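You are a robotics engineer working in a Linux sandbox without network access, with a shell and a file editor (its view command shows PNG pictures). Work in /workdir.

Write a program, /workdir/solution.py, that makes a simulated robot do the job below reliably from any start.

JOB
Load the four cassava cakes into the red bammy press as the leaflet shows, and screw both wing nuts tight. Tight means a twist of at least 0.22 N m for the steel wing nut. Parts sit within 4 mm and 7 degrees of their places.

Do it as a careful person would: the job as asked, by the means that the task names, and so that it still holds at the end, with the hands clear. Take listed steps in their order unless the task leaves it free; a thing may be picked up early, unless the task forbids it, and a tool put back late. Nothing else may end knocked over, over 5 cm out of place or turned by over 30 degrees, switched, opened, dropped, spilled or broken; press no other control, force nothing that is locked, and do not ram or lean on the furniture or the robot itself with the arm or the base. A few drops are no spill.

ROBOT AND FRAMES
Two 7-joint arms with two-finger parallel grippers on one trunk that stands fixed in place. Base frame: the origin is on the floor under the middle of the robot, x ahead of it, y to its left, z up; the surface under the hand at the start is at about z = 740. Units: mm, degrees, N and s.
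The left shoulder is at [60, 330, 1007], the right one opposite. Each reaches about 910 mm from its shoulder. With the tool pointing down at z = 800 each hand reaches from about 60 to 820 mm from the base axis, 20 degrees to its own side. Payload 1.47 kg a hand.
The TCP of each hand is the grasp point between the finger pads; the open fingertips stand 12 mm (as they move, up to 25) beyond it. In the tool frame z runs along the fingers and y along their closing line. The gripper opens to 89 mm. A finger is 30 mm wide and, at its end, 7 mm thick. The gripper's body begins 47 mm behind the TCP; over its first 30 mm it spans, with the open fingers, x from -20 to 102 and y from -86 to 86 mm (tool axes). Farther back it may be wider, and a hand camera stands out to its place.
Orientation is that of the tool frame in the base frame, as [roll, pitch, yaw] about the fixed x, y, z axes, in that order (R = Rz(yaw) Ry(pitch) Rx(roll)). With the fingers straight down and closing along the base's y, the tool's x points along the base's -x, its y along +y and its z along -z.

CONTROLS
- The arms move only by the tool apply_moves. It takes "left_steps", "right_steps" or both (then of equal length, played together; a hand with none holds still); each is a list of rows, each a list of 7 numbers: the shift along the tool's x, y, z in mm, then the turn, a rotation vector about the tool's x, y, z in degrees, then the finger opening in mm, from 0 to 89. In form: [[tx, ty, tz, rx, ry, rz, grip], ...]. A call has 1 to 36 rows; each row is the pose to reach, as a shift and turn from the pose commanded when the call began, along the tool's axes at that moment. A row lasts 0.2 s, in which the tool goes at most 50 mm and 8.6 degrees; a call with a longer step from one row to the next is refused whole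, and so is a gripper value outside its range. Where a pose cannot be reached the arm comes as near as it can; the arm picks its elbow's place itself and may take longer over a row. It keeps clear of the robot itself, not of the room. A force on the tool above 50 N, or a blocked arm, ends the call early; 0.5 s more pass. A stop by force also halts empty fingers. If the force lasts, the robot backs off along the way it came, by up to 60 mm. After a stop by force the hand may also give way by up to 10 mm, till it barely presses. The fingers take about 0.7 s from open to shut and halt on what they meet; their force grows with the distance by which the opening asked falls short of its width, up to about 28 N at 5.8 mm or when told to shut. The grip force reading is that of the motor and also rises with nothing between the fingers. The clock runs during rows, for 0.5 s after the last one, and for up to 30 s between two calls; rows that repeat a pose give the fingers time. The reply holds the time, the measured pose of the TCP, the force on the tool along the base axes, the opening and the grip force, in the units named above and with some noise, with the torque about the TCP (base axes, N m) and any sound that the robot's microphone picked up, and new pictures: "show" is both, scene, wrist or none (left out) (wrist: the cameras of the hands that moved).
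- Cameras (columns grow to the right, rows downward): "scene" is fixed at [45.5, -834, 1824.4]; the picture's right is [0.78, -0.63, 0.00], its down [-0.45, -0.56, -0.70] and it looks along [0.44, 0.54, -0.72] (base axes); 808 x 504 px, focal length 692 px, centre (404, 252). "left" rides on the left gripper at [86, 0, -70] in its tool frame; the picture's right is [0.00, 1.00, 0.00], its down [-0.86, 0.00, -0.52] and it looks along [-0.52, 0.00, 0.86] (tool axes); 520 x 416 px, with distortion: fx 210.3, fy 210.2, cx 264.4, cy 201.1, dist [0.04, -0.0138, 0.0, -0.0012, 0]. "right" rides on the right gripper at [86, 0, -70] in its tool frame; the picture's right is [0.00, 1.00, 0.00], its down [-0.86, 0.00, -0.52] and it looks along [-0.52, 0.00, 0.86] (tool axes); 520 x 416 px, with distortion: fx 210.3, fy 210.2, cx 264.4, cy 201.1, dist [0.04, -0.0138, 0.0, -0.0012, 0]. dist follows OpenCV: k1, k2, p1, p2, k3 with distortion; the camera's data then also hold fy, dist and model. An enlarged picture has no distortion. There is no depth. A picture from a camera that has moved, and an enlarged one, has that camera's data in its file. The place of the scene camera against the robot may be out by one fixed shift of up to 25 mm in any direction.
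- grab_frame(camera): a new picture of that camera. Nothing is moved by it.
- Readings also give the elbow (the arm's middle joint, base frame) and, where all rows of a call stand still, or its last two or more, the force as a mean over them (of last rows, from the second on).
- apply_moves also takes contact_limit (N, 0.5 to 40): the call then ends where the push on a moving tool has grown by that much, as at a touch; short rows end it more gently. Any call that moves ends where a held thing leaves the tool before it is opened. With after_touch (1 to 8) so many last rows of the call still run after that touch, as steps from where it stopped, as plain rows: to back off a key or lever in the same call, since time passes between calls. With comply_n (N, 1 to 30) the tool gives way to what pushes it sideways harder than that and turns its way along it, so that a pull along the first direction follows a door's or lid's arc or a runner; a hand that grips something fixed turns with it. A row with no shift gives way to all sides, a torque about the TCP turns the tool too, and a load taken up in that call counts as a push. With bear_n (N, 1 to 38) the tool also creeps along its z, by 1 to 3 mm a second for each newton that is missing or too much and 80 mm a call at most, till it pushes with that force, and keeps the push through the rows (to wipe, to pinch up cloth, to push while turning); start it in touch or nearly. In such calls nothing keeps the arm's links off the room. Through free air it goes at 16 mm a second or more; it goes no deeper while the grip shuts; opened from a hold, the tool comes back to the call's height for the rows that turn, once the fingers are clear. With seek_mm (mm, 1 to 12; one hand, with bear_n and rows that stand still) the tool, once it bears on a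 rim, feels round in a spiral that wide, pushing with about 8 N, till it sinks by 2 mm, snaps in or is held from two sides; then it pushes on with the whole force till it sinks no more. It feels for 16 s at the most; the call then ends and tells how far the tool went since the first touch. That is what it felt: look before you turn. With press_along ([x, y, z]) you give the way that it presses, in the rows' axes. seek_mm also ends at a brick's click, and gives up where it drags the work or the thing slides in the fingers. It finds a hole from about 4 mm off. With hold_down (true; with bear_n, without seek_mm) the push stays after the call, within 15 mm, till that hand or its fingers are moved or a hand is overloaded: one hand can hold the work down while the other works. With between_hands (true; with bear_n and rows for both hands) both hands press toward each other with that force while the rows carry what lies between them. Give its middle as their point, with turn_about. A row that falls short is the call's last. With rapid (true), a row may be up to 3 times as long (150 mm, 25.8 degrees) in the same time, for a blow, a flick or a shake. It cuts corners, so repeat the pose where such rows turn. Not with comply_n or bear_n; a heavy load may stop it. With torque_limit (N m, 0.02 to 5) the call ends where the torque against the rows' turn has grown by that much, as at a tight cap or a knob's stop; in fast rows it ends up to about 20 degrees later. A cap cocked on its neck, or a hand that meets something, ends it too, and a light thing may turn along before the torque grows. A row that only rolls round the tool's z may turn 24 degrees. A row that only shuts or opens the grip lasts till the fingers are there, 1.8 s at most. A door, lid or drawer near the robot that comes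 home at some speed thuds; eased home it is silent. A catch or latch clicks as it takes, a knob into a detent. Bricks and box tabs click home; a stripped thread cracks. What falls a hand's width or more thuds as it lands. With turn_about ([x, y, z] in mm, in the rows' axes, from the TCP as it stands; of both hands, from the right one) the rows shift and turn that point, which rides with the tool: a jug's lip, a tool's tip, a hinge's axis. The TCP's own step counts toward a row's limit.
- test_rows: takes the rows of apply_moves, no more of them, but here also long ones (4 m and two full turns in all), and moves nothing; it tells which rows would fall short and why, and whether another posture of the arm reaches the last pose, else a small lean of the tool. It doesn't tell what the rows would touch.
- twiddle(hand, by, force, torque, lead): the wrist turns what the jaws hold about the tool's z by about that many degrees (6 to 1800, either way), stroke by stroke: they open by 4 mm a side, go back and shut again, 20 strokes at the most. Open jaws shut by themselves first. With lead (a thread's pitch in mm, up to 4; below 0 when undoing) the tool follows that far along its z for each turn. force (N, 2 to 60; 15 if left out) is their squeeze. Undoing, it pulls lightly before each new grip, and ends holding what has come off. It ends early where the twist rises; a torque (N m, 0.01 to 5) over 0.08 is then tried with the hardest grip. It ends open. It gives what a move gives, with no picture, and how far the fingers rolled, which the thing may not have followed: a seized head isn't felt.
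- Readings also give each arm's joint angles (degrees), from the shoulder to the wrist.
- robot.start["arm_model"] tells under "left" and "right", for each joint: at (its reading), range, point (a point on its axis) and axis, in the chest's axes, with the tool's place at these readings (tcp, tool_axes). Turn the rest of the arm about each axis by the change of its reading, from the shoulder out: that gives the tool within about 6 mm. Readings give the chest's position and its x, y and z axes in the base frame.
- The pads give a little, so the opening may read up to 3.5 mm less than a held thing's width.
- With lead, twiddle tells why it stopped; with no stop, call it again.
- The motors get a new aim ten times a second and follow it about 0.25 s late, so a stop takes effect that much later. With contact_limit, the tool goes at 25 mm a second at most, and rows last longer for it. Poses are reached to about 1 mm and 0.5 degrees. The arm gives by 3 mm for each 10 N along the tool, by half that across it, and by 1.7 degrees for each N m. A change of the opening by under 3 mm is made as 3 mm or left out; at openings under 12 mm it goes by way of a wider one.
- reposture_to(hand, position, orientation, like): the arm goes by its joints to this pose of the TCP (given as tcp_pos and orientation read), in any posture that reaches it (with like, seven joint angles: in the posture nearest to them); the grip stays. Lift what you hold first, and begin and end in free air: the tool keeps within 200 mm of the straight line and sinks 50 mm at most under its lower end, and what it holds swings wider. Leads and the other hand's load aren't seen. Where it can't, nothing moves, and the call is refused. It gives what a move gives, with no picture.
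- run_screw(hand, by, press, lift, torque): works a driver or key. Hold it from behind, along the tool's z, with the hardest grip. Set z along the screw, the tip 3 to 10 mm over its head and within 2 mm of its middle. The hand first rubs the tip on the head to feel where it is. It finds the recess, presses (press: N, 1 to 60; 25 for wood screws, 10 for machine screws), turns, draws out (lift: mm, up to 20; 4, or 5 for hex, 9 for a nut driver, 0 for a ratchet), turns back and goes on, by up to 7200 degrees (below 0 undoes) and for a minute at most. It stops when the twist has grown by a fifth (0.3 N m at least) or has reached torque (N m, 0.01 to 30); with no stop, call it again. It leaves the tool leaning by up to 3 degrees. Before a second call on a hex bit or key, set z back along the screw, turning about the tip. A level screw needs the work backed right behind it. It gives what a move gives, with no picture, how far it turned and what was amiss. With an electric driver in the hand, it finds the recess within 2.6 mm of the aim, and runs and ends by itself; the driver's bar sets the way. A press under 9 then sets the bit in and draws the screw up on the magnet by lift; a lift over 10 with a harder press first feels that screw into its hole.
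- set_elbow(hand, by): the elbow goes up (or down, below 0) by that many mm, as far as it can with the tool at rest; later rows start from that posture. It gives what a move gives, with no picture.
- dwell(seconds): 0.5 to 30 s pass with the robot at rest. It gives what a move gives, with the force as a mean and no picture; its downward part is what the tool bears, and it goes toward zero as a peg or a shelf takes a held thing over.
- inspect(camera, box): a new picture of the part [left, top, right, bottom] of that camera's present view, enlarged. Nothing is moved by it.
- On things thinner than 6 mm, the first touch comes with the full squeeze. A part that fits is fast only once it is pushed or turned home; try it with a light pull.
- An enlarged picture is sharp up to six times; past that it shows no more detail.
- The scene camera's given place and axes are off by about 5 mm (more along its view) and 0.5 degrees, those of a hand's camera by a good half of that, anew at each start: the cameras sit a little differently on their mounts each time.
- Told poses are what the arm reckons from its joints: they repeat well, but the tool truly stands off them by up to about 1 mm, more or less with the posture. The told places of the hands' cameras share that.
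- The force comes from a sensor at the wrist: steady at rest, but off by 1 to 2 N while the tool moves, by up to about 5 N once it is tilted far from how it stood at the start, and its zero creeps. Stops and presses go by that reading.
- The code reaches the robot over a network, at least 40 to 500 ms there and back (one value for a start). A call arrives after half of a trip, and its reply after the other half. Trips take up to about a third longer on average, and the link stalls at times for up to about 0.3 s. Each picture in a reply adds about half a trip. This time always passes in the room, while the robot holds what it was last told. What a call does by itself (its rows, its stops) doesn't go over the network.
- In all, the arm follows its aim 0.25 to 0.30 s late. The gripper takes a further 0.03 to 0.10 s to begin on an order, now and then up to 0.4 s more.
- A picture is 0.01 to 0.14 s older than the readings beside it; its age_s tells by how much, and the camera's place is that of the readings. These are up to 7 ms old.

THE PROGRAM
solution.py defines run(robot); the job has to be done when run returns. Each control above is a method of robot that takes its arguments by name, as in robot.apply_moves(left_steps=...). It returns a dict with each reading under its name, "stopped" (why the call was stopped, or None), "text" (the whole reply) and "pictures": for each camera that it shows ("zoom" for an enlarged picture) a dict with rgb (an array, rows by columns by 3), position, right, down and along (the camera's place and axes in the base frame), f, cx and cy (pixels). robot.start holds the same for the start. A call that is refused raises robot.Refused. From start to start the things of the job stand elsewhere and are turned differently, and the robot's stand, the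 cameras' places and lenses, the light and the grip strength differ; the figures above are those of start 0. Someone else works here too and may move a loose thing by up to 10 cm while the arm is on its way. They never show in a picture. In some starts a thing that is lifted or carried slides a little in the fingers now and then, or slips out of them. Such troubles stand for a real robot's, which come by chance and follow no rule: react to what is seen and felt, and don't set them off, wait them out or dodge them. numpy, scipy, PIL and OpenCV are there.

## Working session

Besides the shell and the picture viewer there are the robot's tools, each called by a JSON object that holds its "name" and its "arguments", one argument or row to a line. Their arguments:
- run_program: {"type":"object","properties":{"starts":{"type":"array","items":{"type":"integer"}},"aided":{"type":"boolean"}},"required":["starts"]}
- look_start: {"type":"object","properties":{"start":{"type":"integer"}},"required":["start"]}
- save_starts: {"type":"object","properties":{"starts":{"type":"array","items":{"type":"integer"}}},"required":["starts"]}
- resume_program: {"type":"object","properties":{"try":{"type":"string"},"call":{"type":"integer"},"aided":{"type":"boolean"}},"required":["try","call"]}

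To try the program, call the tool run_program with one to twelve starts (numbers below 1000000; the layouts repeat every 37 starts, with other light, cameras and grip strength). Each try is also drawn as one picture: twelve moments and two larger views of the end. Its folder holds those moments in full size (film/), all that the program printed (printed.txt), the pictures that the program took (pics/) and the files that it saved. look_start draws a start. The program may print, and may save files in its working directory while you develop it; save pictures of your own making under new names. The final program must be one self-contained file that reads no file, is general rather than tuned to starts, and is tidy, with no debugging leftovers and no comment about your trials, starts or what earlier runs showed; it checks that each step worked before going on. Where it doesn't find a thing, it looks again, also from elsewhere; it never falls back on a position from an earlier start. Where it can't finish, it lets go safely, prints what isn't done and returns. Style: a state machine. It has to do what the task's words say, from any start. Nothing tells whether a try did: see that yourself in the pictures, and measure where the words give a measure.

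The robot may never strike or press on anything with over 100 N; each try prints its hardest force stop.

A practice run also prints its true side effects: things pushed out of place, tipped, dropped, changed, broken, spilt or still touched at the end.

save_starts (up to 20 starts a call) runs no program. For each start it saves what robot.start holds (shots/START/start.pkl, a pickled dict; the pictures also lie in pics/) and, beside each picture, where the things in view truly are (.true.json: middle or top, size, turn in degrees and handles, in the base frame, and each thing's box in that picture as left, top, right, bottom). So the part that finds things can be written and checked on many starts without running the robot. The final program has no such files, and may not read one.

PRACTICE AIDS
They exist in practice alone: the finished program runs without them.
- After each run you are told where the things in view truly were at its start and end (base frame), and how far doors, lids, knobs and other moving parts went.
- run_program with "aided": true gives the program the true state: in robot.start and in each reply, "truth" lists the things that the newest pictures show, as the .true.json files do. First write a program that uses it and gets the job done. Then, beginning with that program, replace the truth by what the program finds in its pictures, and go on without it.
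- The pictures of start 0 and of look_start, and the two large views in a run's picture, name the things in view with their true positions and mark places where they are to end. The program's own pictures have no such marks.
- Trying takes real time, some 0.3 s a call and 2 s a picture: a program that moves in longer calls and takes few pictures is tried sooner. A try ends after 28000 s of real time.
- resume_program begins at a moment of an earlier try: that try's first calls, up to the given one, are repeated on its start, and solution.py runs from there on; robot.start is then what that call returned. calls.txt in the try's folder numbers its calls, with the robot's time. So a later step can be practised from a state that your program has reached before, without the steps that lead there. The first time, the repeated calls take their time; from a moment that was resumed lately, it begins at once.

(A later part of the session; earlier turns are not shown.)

```bash
cd /workdir && cat src/d_world.py
```

```text
# ---------------------------------------------------------------- what stands on the table

COUNT = {"ring": 4, "cake": 4, "plunger": 4, "bar": 1, "nut": 2}
# In the press: the height of a part's foot, and of the rim that it has to pass.
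FOOT = {"ring": PLATE_TOP, "cake": PLATE_TOP, "plunger": 782.0, "bar": 822.0, "nut": 846.6}
RIM = {"ring": RIM_TOP, "cake": 796.0, "plunger": 796.0, "bar": STUD_TOP, "nut": STUD_TOP}
BAR_TOP = FOOT["bar"] + 18
# How a part can lie when it has fallen over: the lean of its axis, and its roll about that axis.
FALLEN = {"ring": ((90, 0),), "cake": ((90, 0),), "plunger": ((90, 0), (111, 0)),
          "nut": ((90, 0), (90, 19), (90, -19), (122, 0))}
GOOD_FIT, FAIR_FIT = 0.55, 0.48
# A part counts as being in its slot only if its outline fits so well, with so many of its points in view.
SEATED_FIT = {"ring": 0.6, "cake": 0.82, "plunger": 0.65, "bar": FAIR_FIT, "nut": 0.6}
LEAST_OUTLINE = {"ring": 130, "cake": 25, "plunger": 90, "bar": 100, "nut": 100}

# How yellow a cake and a plunger are: the logarithm of green over blue.
TINT = {"cake": (0.085, 0.27), "plunger": (0.27, 0.9)}

Patch = namedtuple("Patch", "at size area pixels")

CELL = 3.0
MAP = np.stack(np.meshgrid(np.arange(150, 1080, CELL), np.arange(-990, 690, CELL), 0.0, indexing="ij"), -1)[:, :, 0]


def top_view(views, test, z):
    """A map of the level z: the share of views whose colour there passes the test (NaN: unseen)."""
    votes, seen = np.zeros(MAP.shape[:2]), np.zeros(MAP.shape[:2])
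    for view in views:
        pixels = view.project(MAP + z * UP)
        inside = view.contains(pixels)
        votes += inside * test(*np.moveaxis(view.sample(view.field("colour"), pixels), -1, 0))
        seen += inside
    return np.where(seen > 0, votes / np.maximum(seen, 1), np.nan)


def best_rectangle(image, half_length, half_width, angles, allowed=True):
    """The pose of the rectangle that best fits a patch of a map, its middle where allowed, and how well it does."""
    image = np.nan_to_num(image, nan=0.3).astype(np.float32)
    reach = int((np.hypot(half_length, half_width) + 20) / CELL)
    line = np.arange(-reach, reach + 1) * CELL
    grid = np.stack(np.meshgrid(line, line, 0.0, indexing="ij"), -1)[:, :, 0]

    def match(angle):
        outside = (np.abs(grid @ about_z(angle))[..., :2] - (half_length, half_width)).max(-1)
        inner = np.clip(0.5 - outside / CELL, 0, 1) * (outside > -20)
        band = np.clip(0.5 + outside / CELL, 0, 1) * (outside < 14)
        scores = cv2.filter2D(image, -1, (inner / inner.sum() - band / band.sum()).astype(np.float32)) * allowed
        return scores.max(), angle, np.unravel_index(scores.argmax(), scores.shape)

    rough = max(match(angle) for angle in angles)[1]
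    score, angle, cell = max(match(angle) for angle in rough + np.arange(-2.5, 2.6, 0.5))
    return Pose(MAP[cell] + TABLE * UP, about_z(angle)), score


def drain_holes(view, press):
    """The drain holes that a picture shows: their places on the press and their pixels."""
    red, scale = cv2.GaussianBlur(view.rgb[..., 0], (0, 0), 0.6), view.scale(press.p)
    darkness = (1 - red / (cv2.medianBlur(red, 2 * int(5 * scale) + 1) + 1.0)).astype(np.float32)
    spots = np.minimum(cv2.GaussianBlur(darkness, (0, 0), 0.6 * scale), 0.25)
    shifts, places, pixels = disc(13, 0.6), [], []
    for seat in SEATS:
        holes = toward(np.arange(0.0, 360, 60)) * DRAIN_RADIUS + (seat, 0, PLATE_TOP - TABLE)
        shift = shifts[view.sample(spots, view.project(press(holes) + shifts[:, None])).sum(1).argmax()]
        found = []
        for hole in holes:
            pixel, reach = view.project(press(hole) + shift), int(3.6 * view.scale(press(hole))) + 1
            if view.contains(pixel, reach + 1):
                u, v = pixel.round().astype(int) - reach
                patch = darkness[v:v + 2 * reach + 1, u:u + 2 * reach + 1]
                weights = np.clip(patch / max(patch.max(), 1e-3) - 0.35, 0, 0.4)
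                if patch.max() > 0.2 and weights.sum() - weights[1:-1, 1:-1].sum() < 0.1:
                    found.append((hole, np.tensordot(np.indices(patch.shape)[::-1], weights, 2) / weights.sum() + (u, v)))
        if len(found) >= 4:
            places += [hole for hole, _ in found]
            pixels += [pixel for _, pixel in found]
    return np.array(places), np.array(pixels)


def looks_like(view, kind, pose):
    """Whether the picture has the colour of this kind of part where it would be, or the bar's holes."""
    covered = view.cover(SHAPES[kind].solids, pose)
    for shape, place in view.screens:
        covered &= ~view.cover(shape.solids, place)
    if not covered.any():
        return False
    if kind == "bar":
        return view.fit(SHAPES["bar holes"], pose, (1, 1, 0.01, 0.01, 0.01, 0.01)).quality > 0.25
    if kind == "cake" and np.median(view.field("colour")[covered]) < 0.95:
        return False
    red, _, blue = np.median(view.field("soft")[covered], axis=0) + 4
    low, high = {"plunger": (1.35, 9), "cake": (0.85, 1.6), "nut": (0.6, 1.45)}.get(kind, (0, 99))
    return low < red / blue < high


def foreign(view, bed, scale):
    """Mask of what lies on the red press or the brown bar and is not of its colour."""
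    red, green, blue = np.moveaxis(np.log(view.field("colour")), -1, 0)
    kernel = np.ones((int(5 * scale) + 1,) * 2, np.uint8)
    bed = cv2.erode(bed.astype(np.uint8), kernel) > 0
    if not bed.any():
        return bed
    pale = red - green < 0.35 * np.median((red - green)[bed])
    yellow = green - blue > np.median((green - blue)[bed]) + 0.25
    return cv2.morphologyEx((bed & (pale | yellow)).astype(np.uint8), cv2.MORPH_OPEN, kernel[::2, ::2]) > 0


def without_lines(view, mask):
    """The mask of edges without the long straight ones, such as those of shadows."""
    blur = 12 * np.clip(view.scale(view.lift(view.limits / 2, TABLE)), 1, 4)
    weights = np.dstack([unit(view.field("grain")) * mask[..., None], mask]).astype(np.float32)
    weights = cv2.GaussianBlur(weights, (0, 0), blur)
    return mask & (flat_norm(weights) < 0.8 * weights[..., 2])


def attitudes(kind):
    """Axes that cover all the ways in which a small part can lie."""
    step = 22.5 if kind == "nut" else 15.0
    return [about_z(a) @ turn([lean, 0, 0]) @ about_z(spin)
            for lean in np.arange(0, 91 if kind in ("ring", "cake") else 181, step)
            for a in (np.arange(0, 360, step) if lean % 180 else [0])
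            for spin in ([0] if kind != "nut" else (0, 60, 120) if lean % 180 else range(0, 180, 20))]


def hull(pixels):
    return cv2.convexHull(pixels.astype(np.float32))


def overlap(a, b):
    """How well two convex polygons agree, from 0 to 1."""
    shared = cv2.intersectConvexConvex(a, b)[0]
    return shared / (cv2.contourArea(a) + cv2.contourArea(b) - shared + 1e-6)


def stood_up(pose):
    """The pose turned upright about its foot, the shortest way."""
    return pose.turned(turn(unit(np.cross(pose.axis, UP)) * pose.lean), pose.p)


class Part:
    """A ring, cake, plunger, bar or nut; slot is its place in the press once it sits there."""

    def __init__(self, kind, pose, sharpness=0.0, slot=None, propped=False):
        self.kind, self.shape, self.pose = kind, SHAPES[kind], pose
        self.sharpness, self.slot, self.propped, self.last_view = sharpness, slot, propped, None

    @property
    def middle(self):
        return self.pose(self.shape.middle)

    @property
    def upright(self):
        return self.pose.lean < 25


class World:
    """The press, the tray, the leaflet and the parts, as the pictures have shown them."""

    def __init__(self):
        self.fixtures, self.parts = {}, []

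    @property
    def press(self):
        return self.fixtures["press"]

    def loose(self, kind=None):
        return [part for part in self.parts if part.slot is None and kind in (None, part.kind)]

    def seated(self, kind):
        return {part.slot: part for part in self.parts if part.kind == kind and part.slot is not None}

    def free_slots(self, kind):
        return [slot for slot in range(COUNT[kind]) if slot not in self.seated(kind)]

    def on_press(self, point):
        return (np.abs(self.press.local(point)[:2]) < PLATE_HALF).all()

    def open_slots(self, kind, without=None):
        """The free slots on which no part has fallen."""
        strays = [part for part in self.loose() if part is not without and self.on_press(part.middle)]
        return [slot for slot in self.free_slots(kind)
                if all(flat_distance(part.middle, self.slot_pose(kind, slot).p) > part.shape.size + 25 for part in strays)]

    def missing(self):
        return [kind for kind, count in COUNT.items() if sum(p.kind == kind for p in self.parts) < count]

    def bodies(self, without=None):
        return ([(SHAPES[name], pose) for name, pose in self.fixtures.items()]
                + [(part.shape, part.pose) for part in self.parts if part is not without])

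    def screens(self, point, without=None, but=()):
        """What may hide things near this point."""
        return [(shape, pose) for shape, pose in self.bodies(without)
                if shape not in but and flat_distance(pose(shape.middle), point) < shape.size + 90]

    def floor(self, point):
        tray = self.fixtures.get("tray")
        return TRAY_FLOOR if tray and np.abs(tray.local(point)[:2]).max() < TRAY_HALF else TABLE

    def distance(self, points, limit, without=None):
        """Distance of each point from the nearest thing over the table, up to the limit."""
        flat = points.reshape(-1, 3)
        result = np.full(len(flat), float(limit))
        low = np.flatnonzero(flat[:, 2] < STUD_TOP + 30 + limit)
        for shape, pose in self.bodies(without):
            corners = pose(shape.corners)
            near = low if corners[:, 2].max() < STUD_TOP + 30 else np.arange(len(flat))
            for axis in (1, 0, 2):
                values = flat[near, axis]
                near = near[(values > corners[:, axis].min() - limit) & (values < corners[:, axis].max() + limit)]
            if len(near):
                result[near] = np.minimum(result[near], shape.distance(pose.local(flat[near]), limit))
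        return result.reshape(points.shape[:-1])

    def support(self, shape, pose, without=None):
        """How far a thing at this pose is from all that could bear it; below 0 it would stick in something."""
        corners = pose(shape.corners)
        gaps = [corners[:, 2].min() - TABLE]
        for body, place in self.bodies(without):
            body, points = SHAPES["plate"] if body is SHAPES["press"] else body, place.local(corners)
            hollow = body.bore - flat_norm(points) if body.bore else -np.inf
            gaps.append(np.maximum(body.distance(points, 30), hollow).min())
        return min(gaps)

    def sunk(self, pose):
        """Whether a cake at this pose lies flat or wedged in a seated ring, where no finger can take it."""
        middle = pose(SHAPES["cake"].middle)
        return pose.lean < 60 and middle[2] < RIM["cake"] - 8 and any(
            flat_distance(middle, ring.middle) < 12 for ring in self.seated("ring").values())

    def refined(self, views, name, pose):
        """The pose of a large thing by its edges, in the view that shows most of them."""
        fits = [view.locate(SHAPES[name], [pose], 6, screens=self.screens(pose.p, but=[SHAPES[name]]))
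                for view in views if len(view.visible(SHAPES[name], pose)[0]) > 30]
        fits = [fit for fit in fits if fit.quality > GOOD_FIT and fit.pose.gap(pose)[0] < 10]
        return max(fits, key=lambda fit: fit.quality * fit.count).pose if fits else pose

    def find_fixtures(self, views):
        """Finds the press, the tray and the leaflet by colour and size."""
        if "press" not in self.fixtures:
            red = top_view(views, lambda r, g, b: r > 1.5 * np.maximum(g, b), PLATE_TOP - 2)
            pose, score = best_rectangle(red, *PLATE_HALF, np.arange(0, 180, 4.0))
            if score < 0.5:
                return
            self.fixtures["press"] = self.refined(views, "press", pose)

        blue = top_view(views, lambda r, g, b: b > 1.5 * r, TRAY_TOP - 3)
        pose, score = best_rectangle(blue, TRAY_HALF, TRAY_HALF, np.arange(0, 90, 4.0), self.on_table(MAP, 40))
        if score > 0.4:
            self.fixtures["tray"] = self.refined(views, "tray", pose)

        white = top_view(views, lambda r, g, b: np.minimum(r, b) > 1.3, TABLE)
        pose, score = best_rectangle(white, LEAFLET_WIDTH / 2, 7, np.arange(-150, -30, 4.0), self.on_table(MAP, 40))
        if score > 0.3:
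            self.fixtures["leaflet"] = self.refined(views, "leaflet", pose @ Pose([0, -7, 0]))

    def find_bar(self, views):
        """Finds the bar, while it is loose, by colour and size."""
        if self.seated("bar"):
            return
        self.parts = [part for part in self.parts if part.kind != "bar"]
        brown = top_view(views, lambda r, g, b: r > 1.12 * g, TABLE + 15)
        brown[(np.abs(self.press.local(MAP)[..., :2]) < np.add(PLATE_HALF, 6)).all(-1)] = 0
        pose, score = best_rectangle(brown, 172, 18, np.arange(0, 180, 4.0), self.on_table(MAP, 10))
        if score > 0.5:
            self.parts.append(Part("bar", self.refined(views, "bar", pose)))

    def on_table(self, points, margin=0.0):
        return (np.abs(points - self.press.p)[..., :2] < WORKPLACE - margin).all(-1)

    def slot_pose(self, kind, slot):
        ring = self.seated("ring").get(slot) if kind in ("cake", "plunger") else None
        place = ring.pose.p if ring else self.press(({"bar": (0,), "nut": STUDS}.get(kind, SEATS)[slot], 0, 0))
        return Pose([place[0], place[1], FOOT[kind]], self.press.R)

    def sight_ring(self, view, slot, screens):
        """Measures a seated ring anew, since each camera has small errors of its own; False if it is not there."""
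        ring = self.seated("ring").get(slot)
        if ring is None:
            return False
        screens = screens + [(part.shape, part.pose) for part in self.parts if part.slot is not None and part is not ring]
        fit = view.locate(ring.shape, [ring.pose], 5, (3, 3, 0.8, 0.01, 0.01, 0.01), screens)
        note("target", round(fit.quality, 2), fit.count, fit.pose.p - ring.pose.p)  #dev
        draw(view, ring.shape, fit.pose, screens, True)  #dev
        if fit.quality > GOOD_FIT:
            ring.pose = Pose([*fit.pose.p[:2], FOOT["ring"]])
        return fit.quality > GOOD_FIT or fit.count < 100

    def in_slot(self, view, kind, slot):
        """The part of this kind, if the view shows one sitting squarely in this slot."""
        if kind in ("cake", "plunger"):
            self.sight_ring(view, slot, [(SHAPES[kind], self.slot_pose(kind, slot))])
        shape, seat = SHAPES["cake top" if kind == "cake" else kind], self.slot_pose(kind, slot)
        screens = [(part.shape, part.pose) for part in self.parts if part.slot is not None and part.kind != kind]
        poses = [seat @ Pose(np.zeros(3), about_z(angle)) for angle in (range(0, 180, 4) if kind == "nut" else [0])]
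        lean = 5 if kind == "nut" else 0.4 if kind == "bar" else 1
        play = {"cake": 2.5, "plunger": 2.5, "nut": 6.0}.get(kind, 4.5)
        fit = view.locate(shape, poses, play, (1.5, 1.5, 1.5, lean, lean, 10 if kind == "nut" else 0.5), screens)
        note("in slot", kind, slot, round(fit.quality, 2), fit.count, fit.pose.p - seat.p, "lean", round(fit.pose.lean, 1))  #dev
        draw(view, shape, fit.pose, screens)  #dev
        square = (flat_distance(fit.pose.p, seat.p) < play + 1 and abs(fit.pose.p[2] - seat.p[2]) < 4
                  and fit.pose.lean < 3 + 2 * lean)
        clear = fit.quality > SEATED_FIT[kind] and fit.count > LEAST_OUTLINE[kind]
        if square and clear and (kind != "cake" or self.filled(view, slot)):
            return Part(kind, Pose([*fit.pose.p[:2], seat.p[2]], stood_up(fit.pose).R), slot=slot)
        return None

    def filled(self, view, slot):
        """Whether something hides the red floor of a seated ring."""
        ring = self.seated("ring")[slot]
        floor = disc(19, 2) + 0.5 * UP
        pixels = view.project(ring.pose(floor[~ring.shape.hides(floor, ring.pose.local(view.eye))]))
        pixels = pixels[view.contains(pixels)]
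        if len(pixels) < 20:
            return False
        red, green, _ = view.sample(view.field("colour"), pixels[None])[0].T
        return np.mean(red > 1.25 * green) < 0.3

    def rest_poses(self, kind, at, fallen, turns=None):
        shape, floor = SHAPES[kind], self.floor(at)
        if fallen:
            turns = turns or range(0, 180 if kind in ("ring", "cake") else 360, 15)
            return [shape.resting(about_z(a) @ turn([lean, 0, 0]) @ about_z(roll), at, floor)
                    for lean, roll in FALLEN[kind] for a in turns]
        return [shape.resting(about_z(a), at, floor) for a in (range(0, 180, 6) if kind == "nut" else [0])]

    def recognise(self, view, kind, poses, radius, freedom=None, without=None):
        """The best fit of a loose part near these poses; its quality is 0 if the colour is wrong."""
        shape = SHAPES[kind]
        if freedom is None and poses[0].lean > 25:
            freedom = (20, 20, 0.5, 4, 4, 20)
        elif freedom is None:
            freedom = ON_THE_FLAT if kind in ("nut", "bar") else SLIDING
        fit = view.locate(shape, poses, radius, freedom, self.screens(poses[0].p, without))
        seen = fit.count > (0.4 if without else 0.6) * len(shape.outline(fit.pose, view.eye)[0])
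        return fit if seen and looks_like(view, kind, fit.pose) else fit._replace(quality=0.0)

    def clutter(self, view):
        """Mask of what a picture shows besides the known things."""
        mask = view.field("edge") > max(6.0, 2.6 * view.field("floor"))
        beds = [(SHAPES["press"], self.press)] + [(part.shape, part.pose) for part in self.parts if part.kind == "bar"]
        for shape, pose in beds:
            mask &= ~view.cover(shape.solids, pose, 3.5)
            if self.missing():
                mask |= foreign(view, view.cover(shape.solids[:1], pose), view.scale(pose.p))
        mask &= ~view.cover(SHAPES["press"].solids[5:], self.press, 3.5)
        for shape, pose in view.screens + self.bodies():
            if all(shape is not bed for bed, _ in beds):
                mask &= ~view.cover(shape.solids[1:] if shape is SHAPES["tray"] else shape.solids, pose, 3.5)
        return mask

    def tinted(self, view, kind):
        """Mask of what has the colour of a cake or a plunger, and is not a known one."""
        red, green, blue = np.moveaxis(np.log(cv2.GaussianBlur(view.field("colour"), (0, 0), 1.0)), -1, 0)
        mask = (np.maximum(TINT[kind][0], red - green) < green - blue) & (green - blue < TINT[kind][1])
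        for shape, pose in view.screens + [body for body in self.bodies() if body[0] in (SHAPES[kind], SHAPES["leaflet"])]:
            mask &= ~view.cover(shape.solids, pose, 2)
        kernel = np.ones((int(3 * view.scale(self.press.p)) + 2,) * 2, np.uint8)
        return cv2.morphologyEx(mask.astype(np.uint8), cv2.MORPH_OPEN, kernel) > 0

    def refit(self, view, part):
        """The fit of a known part in this view, also if it has rolled, tipped or settled since."""
        poses = [part.pose]
        if not part.upright and not part.propped:
            poses += self.rest_poses(part.kind, part.middle, True, [heading(part.pose.axis) + 90])
        fit = self.recognise(view, part.kind, poses, *((4, SLIGHTLY) if part.propped else (10, None)), part)
        for fallen in (False, True) if part.propped or (part.kind == "nut" and fit.quality < 0.7) else ():
            flat = self.recognise(view, part.kind, self.rest_poses(part.kind, part.middle, fallen), 10, None, part)
            if (flat.quality > max(FAIR_FIT, fit.quality - 0.15 * part.propped)
                    and self.support(part.shape, flat.pose, part) > -5):
                fit, part.propped = flat, False
        return fit

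    def observe(self, view):
        """Brings the loose parts up to date: those that are there, gone or new in this view."""
        doubted = []
        for part in self.loose():
            inside = view.contains(view.project(part.pose(part.shape.corners)))
            slant = angle_between(view.eye - part.middle, UP)
            if (inside.mean() < 0.45 and not view.contains(view.project(part.middle))
                    or view.scale(part.middle) < 0.6 or slant > 72):
                continue
            fit = self.refit(view, part)
            if fit.quality > (FAIR_FIT if part.propped or part.kind == "nut" else GOOD_FIT):
                part.last_view = view
                sharpness = view.scale(part.middle) * fit.quality * np.sqrt(fit.count)
                if sharpness > 0.7 * part.sharpness or fit.pose.gap(part.pose)[0] > 2:
                    part.pose, part.sharpness = fit.pose, sharpness
            elif (part.kind != "bar" and inside.all() and slant < 58
                  and fit.count > 0.75 * len(part.shape.outline(fit.pose, view.eye)[0])):
                doubted.append(part)
        self.parts = [part for part in self.parts if part not in doubted]
        self.find_small_things(view)
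        clutter = self.clutter(view)
        self.parts += [part for part in doubted
                       if not part.propped and clutter[view.cover(part.shape.solids, part.pose, 1)].mean() > 0.12]

    def patches(self, view, mask):
        """The patches of a mask that could be a part, the largest first."""
        count, labels = cv2.connectedComponents(cv2.dilate(mask.astype(np.uint8), np.ones((7, 7), np.uint8)))
        found = []
        for label in range(1, count):
            pixels = np.nonzero((labels == label) & mask)
            spots = view.lift(np.c_[pixels[::-1]], TABLE + 18)
            at = (spots.min(0) + spots.max(0)) / 2
            patch = Patch(at, flat_norm(spots - at).max(), len(spots) / view.scale(at) ** 2, pixels)
            if 7 < patch.size < 110 and patch.area > 30 and self.on_table(at):
                found.append(patch)
        return sorted(found, key=lambda patch: -patch.area)

    def suspects(self, view, lost=None):
        """The patches that the known things do not explain; first those with the colour of the lost kind."""
        masks = ([self.tinted(view, lost)] if lost in TINT else []) + [without_lines(view, self.clutter(view))]
        return [patch for mask in masks for patch in self.patches(view, mask)]

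    def find_small_things(self, view, lost=None):
        """Tries the outlines of the small parts on each patch; a lost kind need only show faintly."""
        tried = []
        while len(tried) < (4 if lost else 30) and lost in (None, *self.missing()):
            fresh = [patch for patch in self.suspects(view, lost) if all(flat_distance(patch.at, old) > 3 for old in tried)]
            if not fresh:
                return
            tried.append(fresh[0].at)
            part = self.identify(view, fresh[0], lost)
            if part:
                part.last_view = view
                self.parts.append(part)

    def flat_fit(self, view, patch, kind, fallen):
        """The fit of a part that rests on the table or the tray at this patch; of quality 0 if it cannot be."""
        shape, radius = SHAPES[kind], max(12, patch.size - 8) if kind == "nut" else max(22, patch.size)
        fit = self.recognise(view, kind, self.rest_poses(kind, patch.at, fallen), radius)
        middle = fit.pose(shape.middle)
        possible = self.distance(middle[None], 12)[0] > 4 and self.on_table(middle) and not self.on_press(middle)
        if kind == "nut":
            # Its small outline also fits a piece of a larger thing, so it has to explain the patch.
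            possible = (possible and view.contains(view.project(fit.pose(shape.corners))).all()
                        and view.cover(shape.solids, fit.pose, 4)[patch.pixels].mean() > 0.8)
        return fit._replace(quality=fit.quality * possible)

    def identify(self, view, patch, lost):
        """The part that rests flat at this patch, if there is one."""
        rounds = [([("ring", False), ("cake", False), ("plunger", False)], 0.78),
                  ([("nut", False), ("nut", True)], GOOD_FIT),
                  ([(kind, True) for kind in ("ring", "cake", "plunger") if kind in self.missing()], 0.7)]
        fits = []
        for trials, needed in [([(lost, False), (lost, True)], FAIR_FIT)] if lost else rounds:
            fits += [(kind, self.flat_fit(view, patch, kind, fallen)) for kind, fallen in trials]
            good = [(kind, fit) for kind, fit in fits if fit.quality > needed]
            if good:
                kind, fit = max(good, key=lambda pair: pair[1].quality ** 4 * pair[1].count)
                return Part(kind, fit.pose, view.scale(patch.at) * fit.quality * np.sqrt(fit.count))
        return None

    def guesses(self, view, kind):
        """Poses in which a lost part may lie on or against something, as far as one view tells."""
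        shape, axes, fits = SHAPES[kind], attitudes(kind), []
        tops = [top for under, top in (("ring", RIM["cake"]), ("bar", BAR_TOP)) if self.seated(under)]
        for patch, level in product(self.suspects(view, kind)[:2], (TABLE + 4, PLATE_TOP + 6, *tops)):
            region = hull(np.c_[patch.pixels[::-1]])
            middle = view.lift((region.min(0) + region.max(0))[0] / 2, level + shape.middle[2] + 2)
            if self.distance(middle[None], 60)[0] < shape.size + 12:
                poses = sorted((Pose(middle - R @ shape.middle, R) for R in axes),
                               key=lambda pose: -overlap(region, hull(view.project(pose(shape.corners)))))
                fits += [self.recognise(view, kind, starts, radius, FREELY)
                         for starts, radius in ((poses[:12], 6), (poses, max(16, patch.size - 10)))]
        return [fit.pose for fit in fits if fit.quality > 0.4]

    def find_propped(self, views, kind):
        """Finds a lost part that lies on or against something, by the pose that best fits all these views."""
        shape, best, needed = SHAPES[kind], None, FAIR_FIT
        for view in views:
            others = [other for other in views if other is not view]
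            for guess in self.guesses(view, kind):
                screens, ray = self.screens(guess.p), unit(guess(shape.middle) - view.eye)
                slid = [guess.shifted(step * ray) for step in range(-30, 31, 3)]
                for start in [pose for other in others for pose in other.search(shape, slid, 1, screens, 1)] or [guess]:
                    pose = view.fit(shape, start, FREELY, screens, reaches=FAR, others=others).pose
                    fits = [each.fit(shape, pose, (0.5, 0.5, 0.5, 1, 1, 1), screens) for each in views]
                    counts = np.array([fit.count for fit in fits])
                    merit = counts @ [fit.quality for fit in fits] / (1 + (counts + 15)[counts > 0].sum())
                    note("propped", kind, [(round(f.quality, 2), f.count) for f in fits if f.count], pose(shape.middle), round(pose.lean), "gap", round(self.support(shape, pose), 1), "merit", round(merit, 2))  #dev
                    if merit > needed and -5 < self.support(shape, pose) < 10 and looks_like(view, kind, pose):
                        best, needed = pose, merit
        if best and kind in ("ring", "cake") and best.lean > 90:
            best = best.turned(turn(180 * best.R[:, 0]), best(shape.middle))
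        if best and not (kind == "cake" and self.sunk(best)):
            self.parts.append(Part(kind, best, propped=True))
```

```bash
cd /workdir && cat src/a_head.py src/f_plan.py
```

```text
"""Loads four cassava cakes into the bammy press and screws both wing nuts tight.

The order is the leaflet's: rings, cakes, plungers, bar, wing nuts. Every part is found
with the hand cameras by fitting its outline, measured again in the fingers, lowered under
a force limit and checked before the next one is fetched. Units are mm, degrees and N.
"""
from collections import namedtuple
from functools import lru_cache
from itertools import product

import cv2
import numpy as np
from scipy.optimize import least_squares, linear_sum_assignment
from scipy.spatial.transform import Rotation

UP = np.array([0.0, 0.0, 1.0])
TABLE = 740.0

# The press: heights in the base frame, places along its long axis.
PLATE_TOP, RIM_TOP, STUD_TOP = 760.0, 767.0, 849.5
PLATE_HALF = (178.0, 48.0)
SEATS = (-99.0, -33.0, 33.0, 99.0)
STUDS = (-153.0, 153.0)
DRAIN_RADIUS = 12.0
THREAD_PITCH = 1.25

# The leaflet stands on its lower edge and leans back.
LEAFLET_WIDTH, LEAFLET_DEPTH, LEAFLET_HEIGHT = 420.0, 193.0, 265.0
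# How far from the press, ahead and to the sides, things can stand on the table.
WORKPLACE = np.array([355.0, 585.0])
TRAY_HALF, TRAY_FLOOR, TRAY_TOP = 90.0, 744.0, 752.0

# The hand: half the width of a pad, and its camera in the tool frame.
PAD_HALF = 16.0
CAMERA_PLACE = np.array([86.0, 0.0, -70.0])
CAMERA_AXES = np.array([[0.0, 1.0, 0.0], [-0.856, 0.0, -0.517], [-0.517, 0.0, 0.856]]).T
CAMERA_FOCAL, CAMERA_CENTRE, CAMERA_SIZE = 212.0, np.array([262.0, 204.0]), np.array([520, 416])


# ---------------------------------------------------------------- geometry

def unit(v):
    v = np.asarray(v, float)
    return v / (np.linalg.norm(v, axis=-1, keepdims=True) + 1e-12)


def wrap(angle):
    return (angle + 180.0) % 360.0 - 180.0


def turn(vector):
    """Rotation matrix of a rotation vector in degrees."""
    return Rotation.from_rotvec(vector, degrees=True).as_matrix()


def turn_vector(matrix):
    return Rotation.from_matrix(matrix).as_rotvec(degrees=True)


def about_z(angle):
    return turn(np.multiply.outer(angle, UP))


def heading(v):
    return np.degrees(np.arctan2(v[..., 1], v[..., 0]))


def toward(angle):
    a = np.radians(angle)
    return np.stack([np.cos(a), np.sin(a), np.zeros_like(a)], -1)


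def angle_between(a, b):
    return np.degrees(np.arccos(np.clip((unit(a) * unit(b)).sum(-1), -1, 1)))


def dot(a, b):
    return (a * b).sum(-1)


def flat_norm(v):
    return np.hypot(v[..., 0], v[..., 1])


def flat_distance(a, b):
    return float(np.hypot(a[0] - b[0], a[1] - b[1]))


def disc(radius, step):
    """Level shifts on a square grid, up to the radius."""
    line = np.arange(-int(radius / step), int(radius / step) + 1) * step
    grid = np.stack(np.meshgrid(line, line, 0.0), -1).reshape(-1, 3)
    return grid[flat_norm(grid) <= radius]


class Pose:
    """A frame: its origin p and its axes, the columns of R."""

    def __init__(self, p, R=None):
        self.p = np.array(p, float)
        self.R = np.eye(3) if R is None else np.array(R, float)

    def __call__(self, points):
        return np.asarray(points, float) @ self.R.T + self.p

    def __matmul__(self, other):
        return Pose(self(other.p), self.R @ other.R)

    def local(self, points):
        return (np.asarray(points, float) - self.p) @ self.R

    def inverse(self):
        return Pose(-self.p @ self.R, self.R.T)

    def shifted(self, by):
        return Pose(self.p + by, self.R)

    def raised(self, by):
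        return self.shifted(by * UP)

    def turned(self, R, about):
        return Pose(about + R @ (self.p - about), R @ self.R)

    def gap(self, other):
        """Distance and angle to another pose."""
        return np.linalg.norm(other.p - self.p), np.linalg.norm(turn_vector(self.R.T @ other.R))

    @property
    def axis(self):
        return self.R[:, 2]

    @property
    def lean(self):
        return angle_between(self.axis, UP)
# ---------------------------------------------------------------- planning

# Of an upright part: the height of the grip on it, the least height of the fingertips, its width.
HOLD = {"ring": (24, 10, 51), "cake": (17, 9, 42), "plunger": (31, 17, 22), "bar": (11, 2, 34), "nut": (16.5, 4, 39.5)}
# How low the fingertips may go when a part is set in.
FINGER_FLOOR = {"ring": 769.0, "cake": 798.0, "plunger": 798.0, "bar": 823.0, "nut": 842.0}
TILTS = (0, 5, -5, 10, -10, 20, -20, 30, -30, 38, -38, 45, -45)
ALL_ROUND = np.arange(0.0, 360.0, 10.0)
HOVER = 70.0
# Grips on a lying nut: the closing line's angle to the wings, and its cost.
NUT_HOLDS = [(0, 0), (90, 60)] + [(side * angle, cost) for side in (1, -1)
                                  for angle, cost in ((17, 30), (33, 25), (48, 90), (62, 110), (76, 110))]
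LAST_RESORT = 300

# How the tool may lean when it puts a part down: forward or back, and to the side.
LEANINGS = np.array(list(product(np.arange(-58.0, 48, 5), (0, 8, -8, 16, -16, 24, -24))))
LEANING_AXES = turn(LEANINGS[:, 1:] * (1, 0, 0)) @ tool_axes(0.0, LEANINGS[:, 0])

Hold = namedtuple("Hold", "cost point across width lowest steepest shifts tilt_cost", defaults=[(0, 8, -8), 0.5])
Grip = namedtuple("Grip", "cost tool width")
Goal = namedtuple("Goal", "cost pose turns slot")
Move = namedtuple("Move", "cost hand part width opening pick place slot")


def grip_pose(point, yaw, tilt, lowest, width):
    """The tool pose whose pads close on the point with their lowest corner at this height."""
    R = tool_axes(yaw, float(tilt))
    sine, cosine, height = abs(R[2, 0]), -R[2, 2], point[2] - lowest
    behind = max(min(5, 0.65 * height, height / (sine + cosine)), (height - PAD_HALF * sine) / cosine)
    aside = PAD_HALF - (height - behind * cosine) / sine if tilt else 0.0
    return Pose(point + (behind - fingertip(width)) * R[:, 2] + aside * np.sign(R[2, 0]) * R[:, 0], R)


def lowest_finger(tool, width):
    return tool([(x * PAD_HALF, y * (width / 2 + 9), fingertip(width)) for x in (1, -1) for y in (1, -1)])[:, 2].min()


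def is_round(kind, pose):
    """Whether the part looks the same from all sides."""
    return kind not in ("nut", "bar") and pose.lean < 12


def holds(kind, pose):
    """Where the fingers can close on a part that lies at this pose."""
    if pose.lean < 25:
        height, lowest, width = HOLD[kind]
        if kind == "bar":
            return [Hold(x / 4, (side * x, 0, height), (0, -side, 0), width, lowest, 40, (0,))
                    for x in (30, 50, 70) for side in (1, -1)]
        across = (1, 0, 0) if kind == "nut" or is_round(kind, pose) else np.cross(UP, pose.R[2])
        found = [Hold(0, (0, 0, height), across, width, lowest, 45)]
        if kind == "nut":
            found += [Hold(20 + abs(angle), (0, 0, 8), toward(90.0 + angle), 18, 2, 30) for angle in (0, 15, -15)]
        return found
    if kind != "nut":
        height, lowest, width = {"ring": (18, 12, 51), "cake": (11, 9, 42), "plunger": (33, 2, 22)}[kind]
        point, across = np.array([0.0, 0.0, height]), np.cross(UP, pose.R[2])
        shallow = pose(point)[2] - pose(SHAPES[kind].corners)[:, 2].min() - 6
        found = [Hold(0, point, across, width, min(lowest, shallow), 45), Hold(25, point, across, width, shallow, 45)]
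        if kind == "cake" and 60 < pose.lean < 120:
            found += [Hold(40 + 2 * rise, point + rise * pose.R[2], UP, 22, 19 + rise, 20) for rise in (6, 18.5)]
        return found
    return nut_holds(pose)


def roll_of(pose):
    """To which side a lying nut has rolled onto a wing; 0 if its wings are level."""
    return int(np.sign(pose.R[2, 0]) * (abs(pose.R[2, 0]) > 0.19))


def nut_holds(pose):
    """Where the fingers can close on a nut that lies on its side, by their angle to its wings."""
    found, corners = [], SHAPES["nut"].corners * (1, 0, 1)
    foot, rolled = pose(SHAPES["nut"].corners)[:, 2].min(), roll_of(pose)
    for angle, cost in NUT_HOLDS:
        # A wing tip that lies on the table gives a finger no hold; the slanted edge under it does.
        cost += LAST_RESORT * (rolled != 0 and angle not in (-33 * rolled, 90))
        across = turn([0, angle, 0])[:, 0]
        span = corners @ across
        ends = np.array([corners[np.abs(span - end) < 0.3].mean(0) for end in (span.min(), span.max())])
        heights = pose(ends)[:, 2] - foot
        low = heights.min() < 7
        point = ends.mean(0) - pose.R[2] * (heights.mean() - max(4.2, heights.min()))
        found.append(Hold(cost, point, across, np.ptp(span), 0.2 if low else 1.5, 45,
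                          (0, 5, -5) if abs(angle) < 45 else (0,), 2.5 if low else 0.9))
    return found


def grips(kind, pose):
    """Ways to hold a part, the cheapest first."""
    found, foot = [], pose(SHAPES[kind].corners)[:, 2].min()
    ways = (-90,) if kind == "bar" or is_round(kind, pose) else (-90, 90)
    for hold, way, tilt in product(holds(kind, pose), ways, TILTS):
        if abs(tilt) <= hold.steepest:
            yaw, cost = heading(pose.R @ hold.across) + way, hold.tilt_cost * abs(tilt)
            tool = grip_pose(pose(hold.point), yaw, tilt, foot + hold.lowest, hold.width)
            for shift in hold.shifts if abs(tilt) <= 10 else (0,):
                found.append(Grip(hold.cost + cost + 0.3 * shift ** 2,
                                  pose.inverse() @ tool.shifted(shift * toward(yaw)), hold.width))
    return sorted((grip for grip in found if kind != "bar" or sees_hole(pose @ grip.tool, pose)), key=lambda grip: grip.cost)


def sees_hole(tool, bar):
    """Whether the hand's camera sees the bar out to beyond its nearer hole."""
    end = bar((np.sign(bar.local(tool.p)[0]) * (STUDS[1] + 14), 0, 18))
    there = (tool @ Pose(CAMERA_PLACE, CAMERA_AXES)).local(end)
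    return there[2] > 0 and there[1] / there[2] * CAMERA_FOCAL + CAMERA_CENTRE[1] > 15


class Planner:
    """Chooses the hand, the grip and the goal for the next part."""

    def __init__(self, world, hands):
        self.world, self.hands = world, hands
        self.spoilt, self.known = [], {}

    def stances(self, hand, tool, pivot, turns, opening, without=None):
        """The tool pose turned round a pivot: what each turn costs (inf if it cannot be), and the poses."""
        key = (hand.name, np.r_[tool.p, pivot, 100 * tool.R.ravel(), len(turns), opening].round().tobytes())
            positions, axes = pivot + about_z(turns) @ (tool.p - pivot), about_z(turns) @ tool.R
            above = np.maximum(positions + 50 * UP, np.minimum(positions + 105 * UP, positions * (1, 1, 0) + 925 * UP))
            slack = np.minimum(hand.slack(positions, axes), hand.slack(above, axes))
            costs = np.where(slack > 0, 0.4 * np.maximum(0, 25 - slack), np.inf)
            reached = np.flatnonzero(slack > 0)
            if len(reached):
                swept = without is not None and without.propped
                around, above = hand.gaps(positions[reached], axes[reached], opening, without, swept=swept)
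                costs[reached] += np.sqrt((np.maximum(0, 8 - around) ** 2).sum(1))
                costs[reached[(around.min(1) < 1.2) | (above.min(1) < 0.5)]] = np.inf
            for pose in self.spoilt:
                costs += 40 * ((flat_norm(positions - pose.p) < 25) & (angle_between(axes[..., 0], pose.R[:, 0]) < 28))
            self.known[key] = costs, positions, axes

    def best_move(self, part, pose, goals):
        """The cheapest move of a part that lies at this pose to one of goals(grip)."""
        best = None
        turns = ALL_ROUND if is_round(part.kind, pose) else np.zeros(1)
        key = np.r_[pose.p, pose.R.ravel()].tobytes()
            self.known[key] = grips(part.kind, pose)
        for grip in self.known[key]:
            if best and grip.cost + 15 > best.cost:
                break
            targets = goals(grip)
            for hand in self.hands if targets else ():
                for gap, cost in ((7, 0), (4, 15)):
                    picks = self.stances(hand, pose @ grip.tool, pose.p, turns, grip.width + 2 * gap, part)
                    if np.isfinite(picks[0]).any():
                        break
                else:
                    continue
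                twists = hand.twist_of(*picks[1:])
                starts = grip.cost + cost + picks[0] + 0.02 * np.abs(twists - hand.twist)
                for goal in targets:
                    places = self.stances(hand, goal.pose @ grip.tool, goal.pose.p, goal.turns, grip.width + 8, part)
                    totals = (starts[:, None] + goal.cost + places[0]
                              + 0.05 * np.abs(twists[:, None] - hand.twist_of(*places[1:])))
                    i, j = np.unravel_index(totals.argmin(), totals.shape)
                    if totals[i, j] < (best.cost if best else np.inf):
                        best = Move(totals[i, j], hand, part, grip.width, grip.width + 2 * gap,
                                    Pose(picks[1][i], picks[2][i]), Pose(places[1][j], places[2][j]), goal.slot)
        return best

    def slot_goal(self, kind, slot, grip):
        pose = self.world.slot_pose(kind, slot)
        lift = max(0.0, FINGER_FLOOR[kind] - lowest_finger(pose @ grip.tool, grip.width))
        steep = angle_between(grip.tool.axis, -UP) > 31 and kind != "bar"
        return Goal(np.inf if steep else 0, pose.raised(lift), np.array([0.0, 180.0]) if kind == "bar" else ALL_ROUND, slot)

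    def table_goal(self, part, R, spot, grip, turns=ALL_ROUND, cost=0.0):
        pose = part.shape.resting(R, spot, self.world.floor(spot))
        lift = max(0.0, self.world.floor(spot) + 1.5 - lowest_finger(pose @ grip.tool, grip.width))
        return Goal(cost + 3 * lift, pose.raised(lift), turns, None)

    def spots(self, part, near):
        """Open places on the table, the best first."""
        grid = disc(480, 30) + self.world.press.p + 12 * UP
        grid = grid[self.world.on_table(grid, 70) & (grid[:, 0] > 340) & (grid[:, 0] < self.world.press.p[0] + 120)]
        room = self.world.distance(grid, 110, part)
        reach = np.min([flat_norm(grid - hand.shoulder) for hand in self.hands], axis=0)
        costs = (0.4 * (110 - room) + 0.03 * (flat_norm(grid - near) + flat_norm(grid - self.world.press.p))
                 + 0.1 * np.maximum(0, np.abs(reach - 500) - 80))
        chosen = []
        for index in np.argsort(costs):
            if room[index] > part.shape.size + 12 and all(flat_distance(grid[index], s) > 70 for _, s in chosen):
                chosen.append((costs[index], grid[index]))
        return chosen[:20]

    def standing_goals(self, part, grip, spots):
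        """Ways to put a part down so nearly upright that it settles on its foot."""
        axes = LEANING_AXES @ grip.tool.R.T
        rests = angle_between(axes[..., 2], UP)
        costs = 0.8 * rests + 2 * np.maximum(0, rests - 28) + 0.5 * np.abs(LEANINGS[:, 1])
        return [self.table_goal(part, axes[index], spot, grip, cost=cost + costs[index])
                for index in costs.argsort()[:4] if rests[index] < 37 for cost, spot in spots]

    def onward(self, part, pose, spots):
        """The move that sets an upright part in, or that stands a fallen one up."""
        def goals(grip):
            if pose.lean < 25:
                return [self.slot_goal(part.kind, slot, grip) for slot in self.world.free_slots(part.kind)]
            return self.standing_goals(part, grip, spots)

        return self.best_move(part, pose, goals)

    def replan(self, move, held, to_slot):
        """A new goal for a part that has shifted in the fingers or would not go in; at worst, where it was taken."""
        self.known = {}
        hand, part, grip = move.hand, move.part, Grip(0, held.inverse(), move.width)
        pose = hand.pose @ held
        spots = self.spots(part, pose.p)[:6]
        choices = ([self.slot_goal(part.kind, move.slot, grip)] if to_slot else [],
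                   self.standing_goals(part, grip, spots),
                   [self.table_goal(part, pose.R, spot, grip, cost=cost) for cost, spot in spots],
                   [self.table_goal(part, part.pose.R, part.middle, grip, np.zeros(1))])
        for goals in choices:
            moves = []
            for goal in goals:
                costs, positions, axes = self.stances(hand, goal.pose @ grip.tool, goal.pose.p, goal.turns, move.width + 8)
                costs = costs + goal.cost + 0.1 * np.abs(hand.twist_of(positions, axes) - hand.twist)
                best = costs.argmin()
                moves.append(move._replace(cost=costs[best], place=Pose(positions[best], axes[best]), slot=goal.slot))
            if any(np.isfinite(option.cost) for option in moves):
                return min(moves, key=lambda option: option.cost)
        return move._replace(place=move.pick, slot=None)

    def upright_stance(self, tool, turns, opening, without=None):
        """The hand that best takes this tool pose, turned round its own axis, and the turned pose."""
        self.known, options = {}, []
        for hand in self.hands:
            costs, positions, axes = self.stances(hand, tool, tool.p, turns, opening, without)
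            costs = (costs + 0.1 * np.abs(hand.twist_of(positions, axes) - 180 - 30 * hand.side)
                     + 0.02 * flat_distance(tool.p, hand.pose.p))
            options.append((costs.min(), hand, Pose(positions[costs.argmin()], axes[costs.argmin()])))
        cost, hand, pose = min(options, key=lambda option: option[0])
        if not np.isfinite(cost):
            raise Trouble("neither hand can stand upright there")
        return hand, pose

    def detour(self, part):
        """A move to another place on the table from which the part can go on."""
        fallback, attitudes = None, [part.pose.R]
        if part.kind == "nut" and not part.upright and not roll_of(part.pose):
            # On its hub alone a nut rolls away; tipped onto both wings it lies still.
            attitudes.insert(0, turn([np.copysign(FALLEN["nut"][-1][0], part.pose.R[2, 1]), 0, 0]))
        spots = [spot for _, spot in self.spots(part, part.middle)
                 if not part.upright or flat_distance(spot, part.middle) > 40]
        for attitude, spot in product(attitudes, spots[:20 if part.upright else 4]):
            moves = []
            for angle in [0.0] if part.upright else np.arange(0.0, 360.0, 30.0):
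                R, turns = about_z(angle) @ attitude, ALL_ROUND if part.upright else np.zeros(1)
                move = self.best_move(part, part.pose, lambda grip: [self.table_goal(part, R, spot, grip, turns)])
                lying = move and part.shape.resting(move.place.R @ move.pick.R.T @ part.pose.R, spot)
                after = move and self.onward(part, lying, [(0, spot)])
                fallback = fallback or move
                if after:
                    moves.append(move._replace(cost=move.cost + 0.3 * after.cost))
            if moves:
                return min(moves, key=lambda move: move.cost)
        return fallback

    def roundabout(self, part):
        """A move over the table for a part that cannot go straight into the press."""
        move = None if part.upright else self.onward(part, part.pose, self.spots(part, part.middle)[:5])
        if move and move.cost < LAST_RESORT:
            return move
        return min(filter(None, (move, self.detour(part))), key=lambda move: move.cost, default=None)

    def before_bar(self, bar):
        """A move that brings out a nut which is much harder to get at once the bar is on its studs."""
        for nut in self.world.loose("nut"):
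            lying, bar.pose, self.known = bar.pose, self.world.slot_pose("bar", 0), {}
            later = self.onward(nut, nut.pose, self.spots(nut, nut.middle)[:5]) or self.detour(nut)
            bar.pose, self.known = lying, {}
            now = self.roundabout(nut)
            if now and (later is None or now.cost < later.cost - 50):
                return now
        return None

    def plan(self, kind):
        """The next move that brings a part of this kind nearer to its place; what has fallen on the press comes first."""
        self.known = {}
        parts = self.world.loose(kind)
        for stray in self.world.loose():
            if self.world.on_press(stray.middle):
                move = stray.kind == kind and self.direct([stray]) or self.roundabout(stray)
                if move:
                    return move
        move = kind == "bar" and self.before_bar(parts[0]) or self.direct(parts)
        for way, part in product((self.roundabout, self.make_room), parts):
            move = move or way(part)
        return move

    def direct(self, parts):
        """The cheapest move straight into the press, of those that share the slots out best."""
        kind = parts[0].kind
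        moves = [[self.best_move(part, part.pose, lambda grip: [self.slot_goal(kind, slot, grip)])
                  if part.upright and slot in self.world.open_slots(kind, part) else None
                  for slot in self.world.free_slots(kind)] for part in parts]
        costs = np.array([[move.cost if move else 500 for move in row] for row in moves])
        chosen = [moves[i][j] for i, j in zip(*linear_sum_assignment(costs)) if moves[i][j]]
        return min(chosen, key=lambda move: move.cost + 0.02 * flat_distance(move.pick.p, move.hand.pose.p), default=None)

    def make_room(self, part):
        """A move that takes a neighbour away from a part that no grip fits."""
        def gap(other):
            return part.shape.distance(part.pose.local(other.middle[None]), 999)[0] - other.shape.size

        for other in sorted((other for other in self.world.loose() if other is not part), key=gap)[:4]:
            if other.kind != "bar" and gap(other) < 60:
                far = [spot for _, spot in self.spots(other, other.middle)
                       if flat_distance(spot, part.middle) > part.shape.size + 120]
                move = self.best_move(other, other.pose, lambda grip: [
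                    self.table_goal(other, other.pose.R, spot, grip) for spot in far[:5]])
                if move:
                    return move
        return None
```

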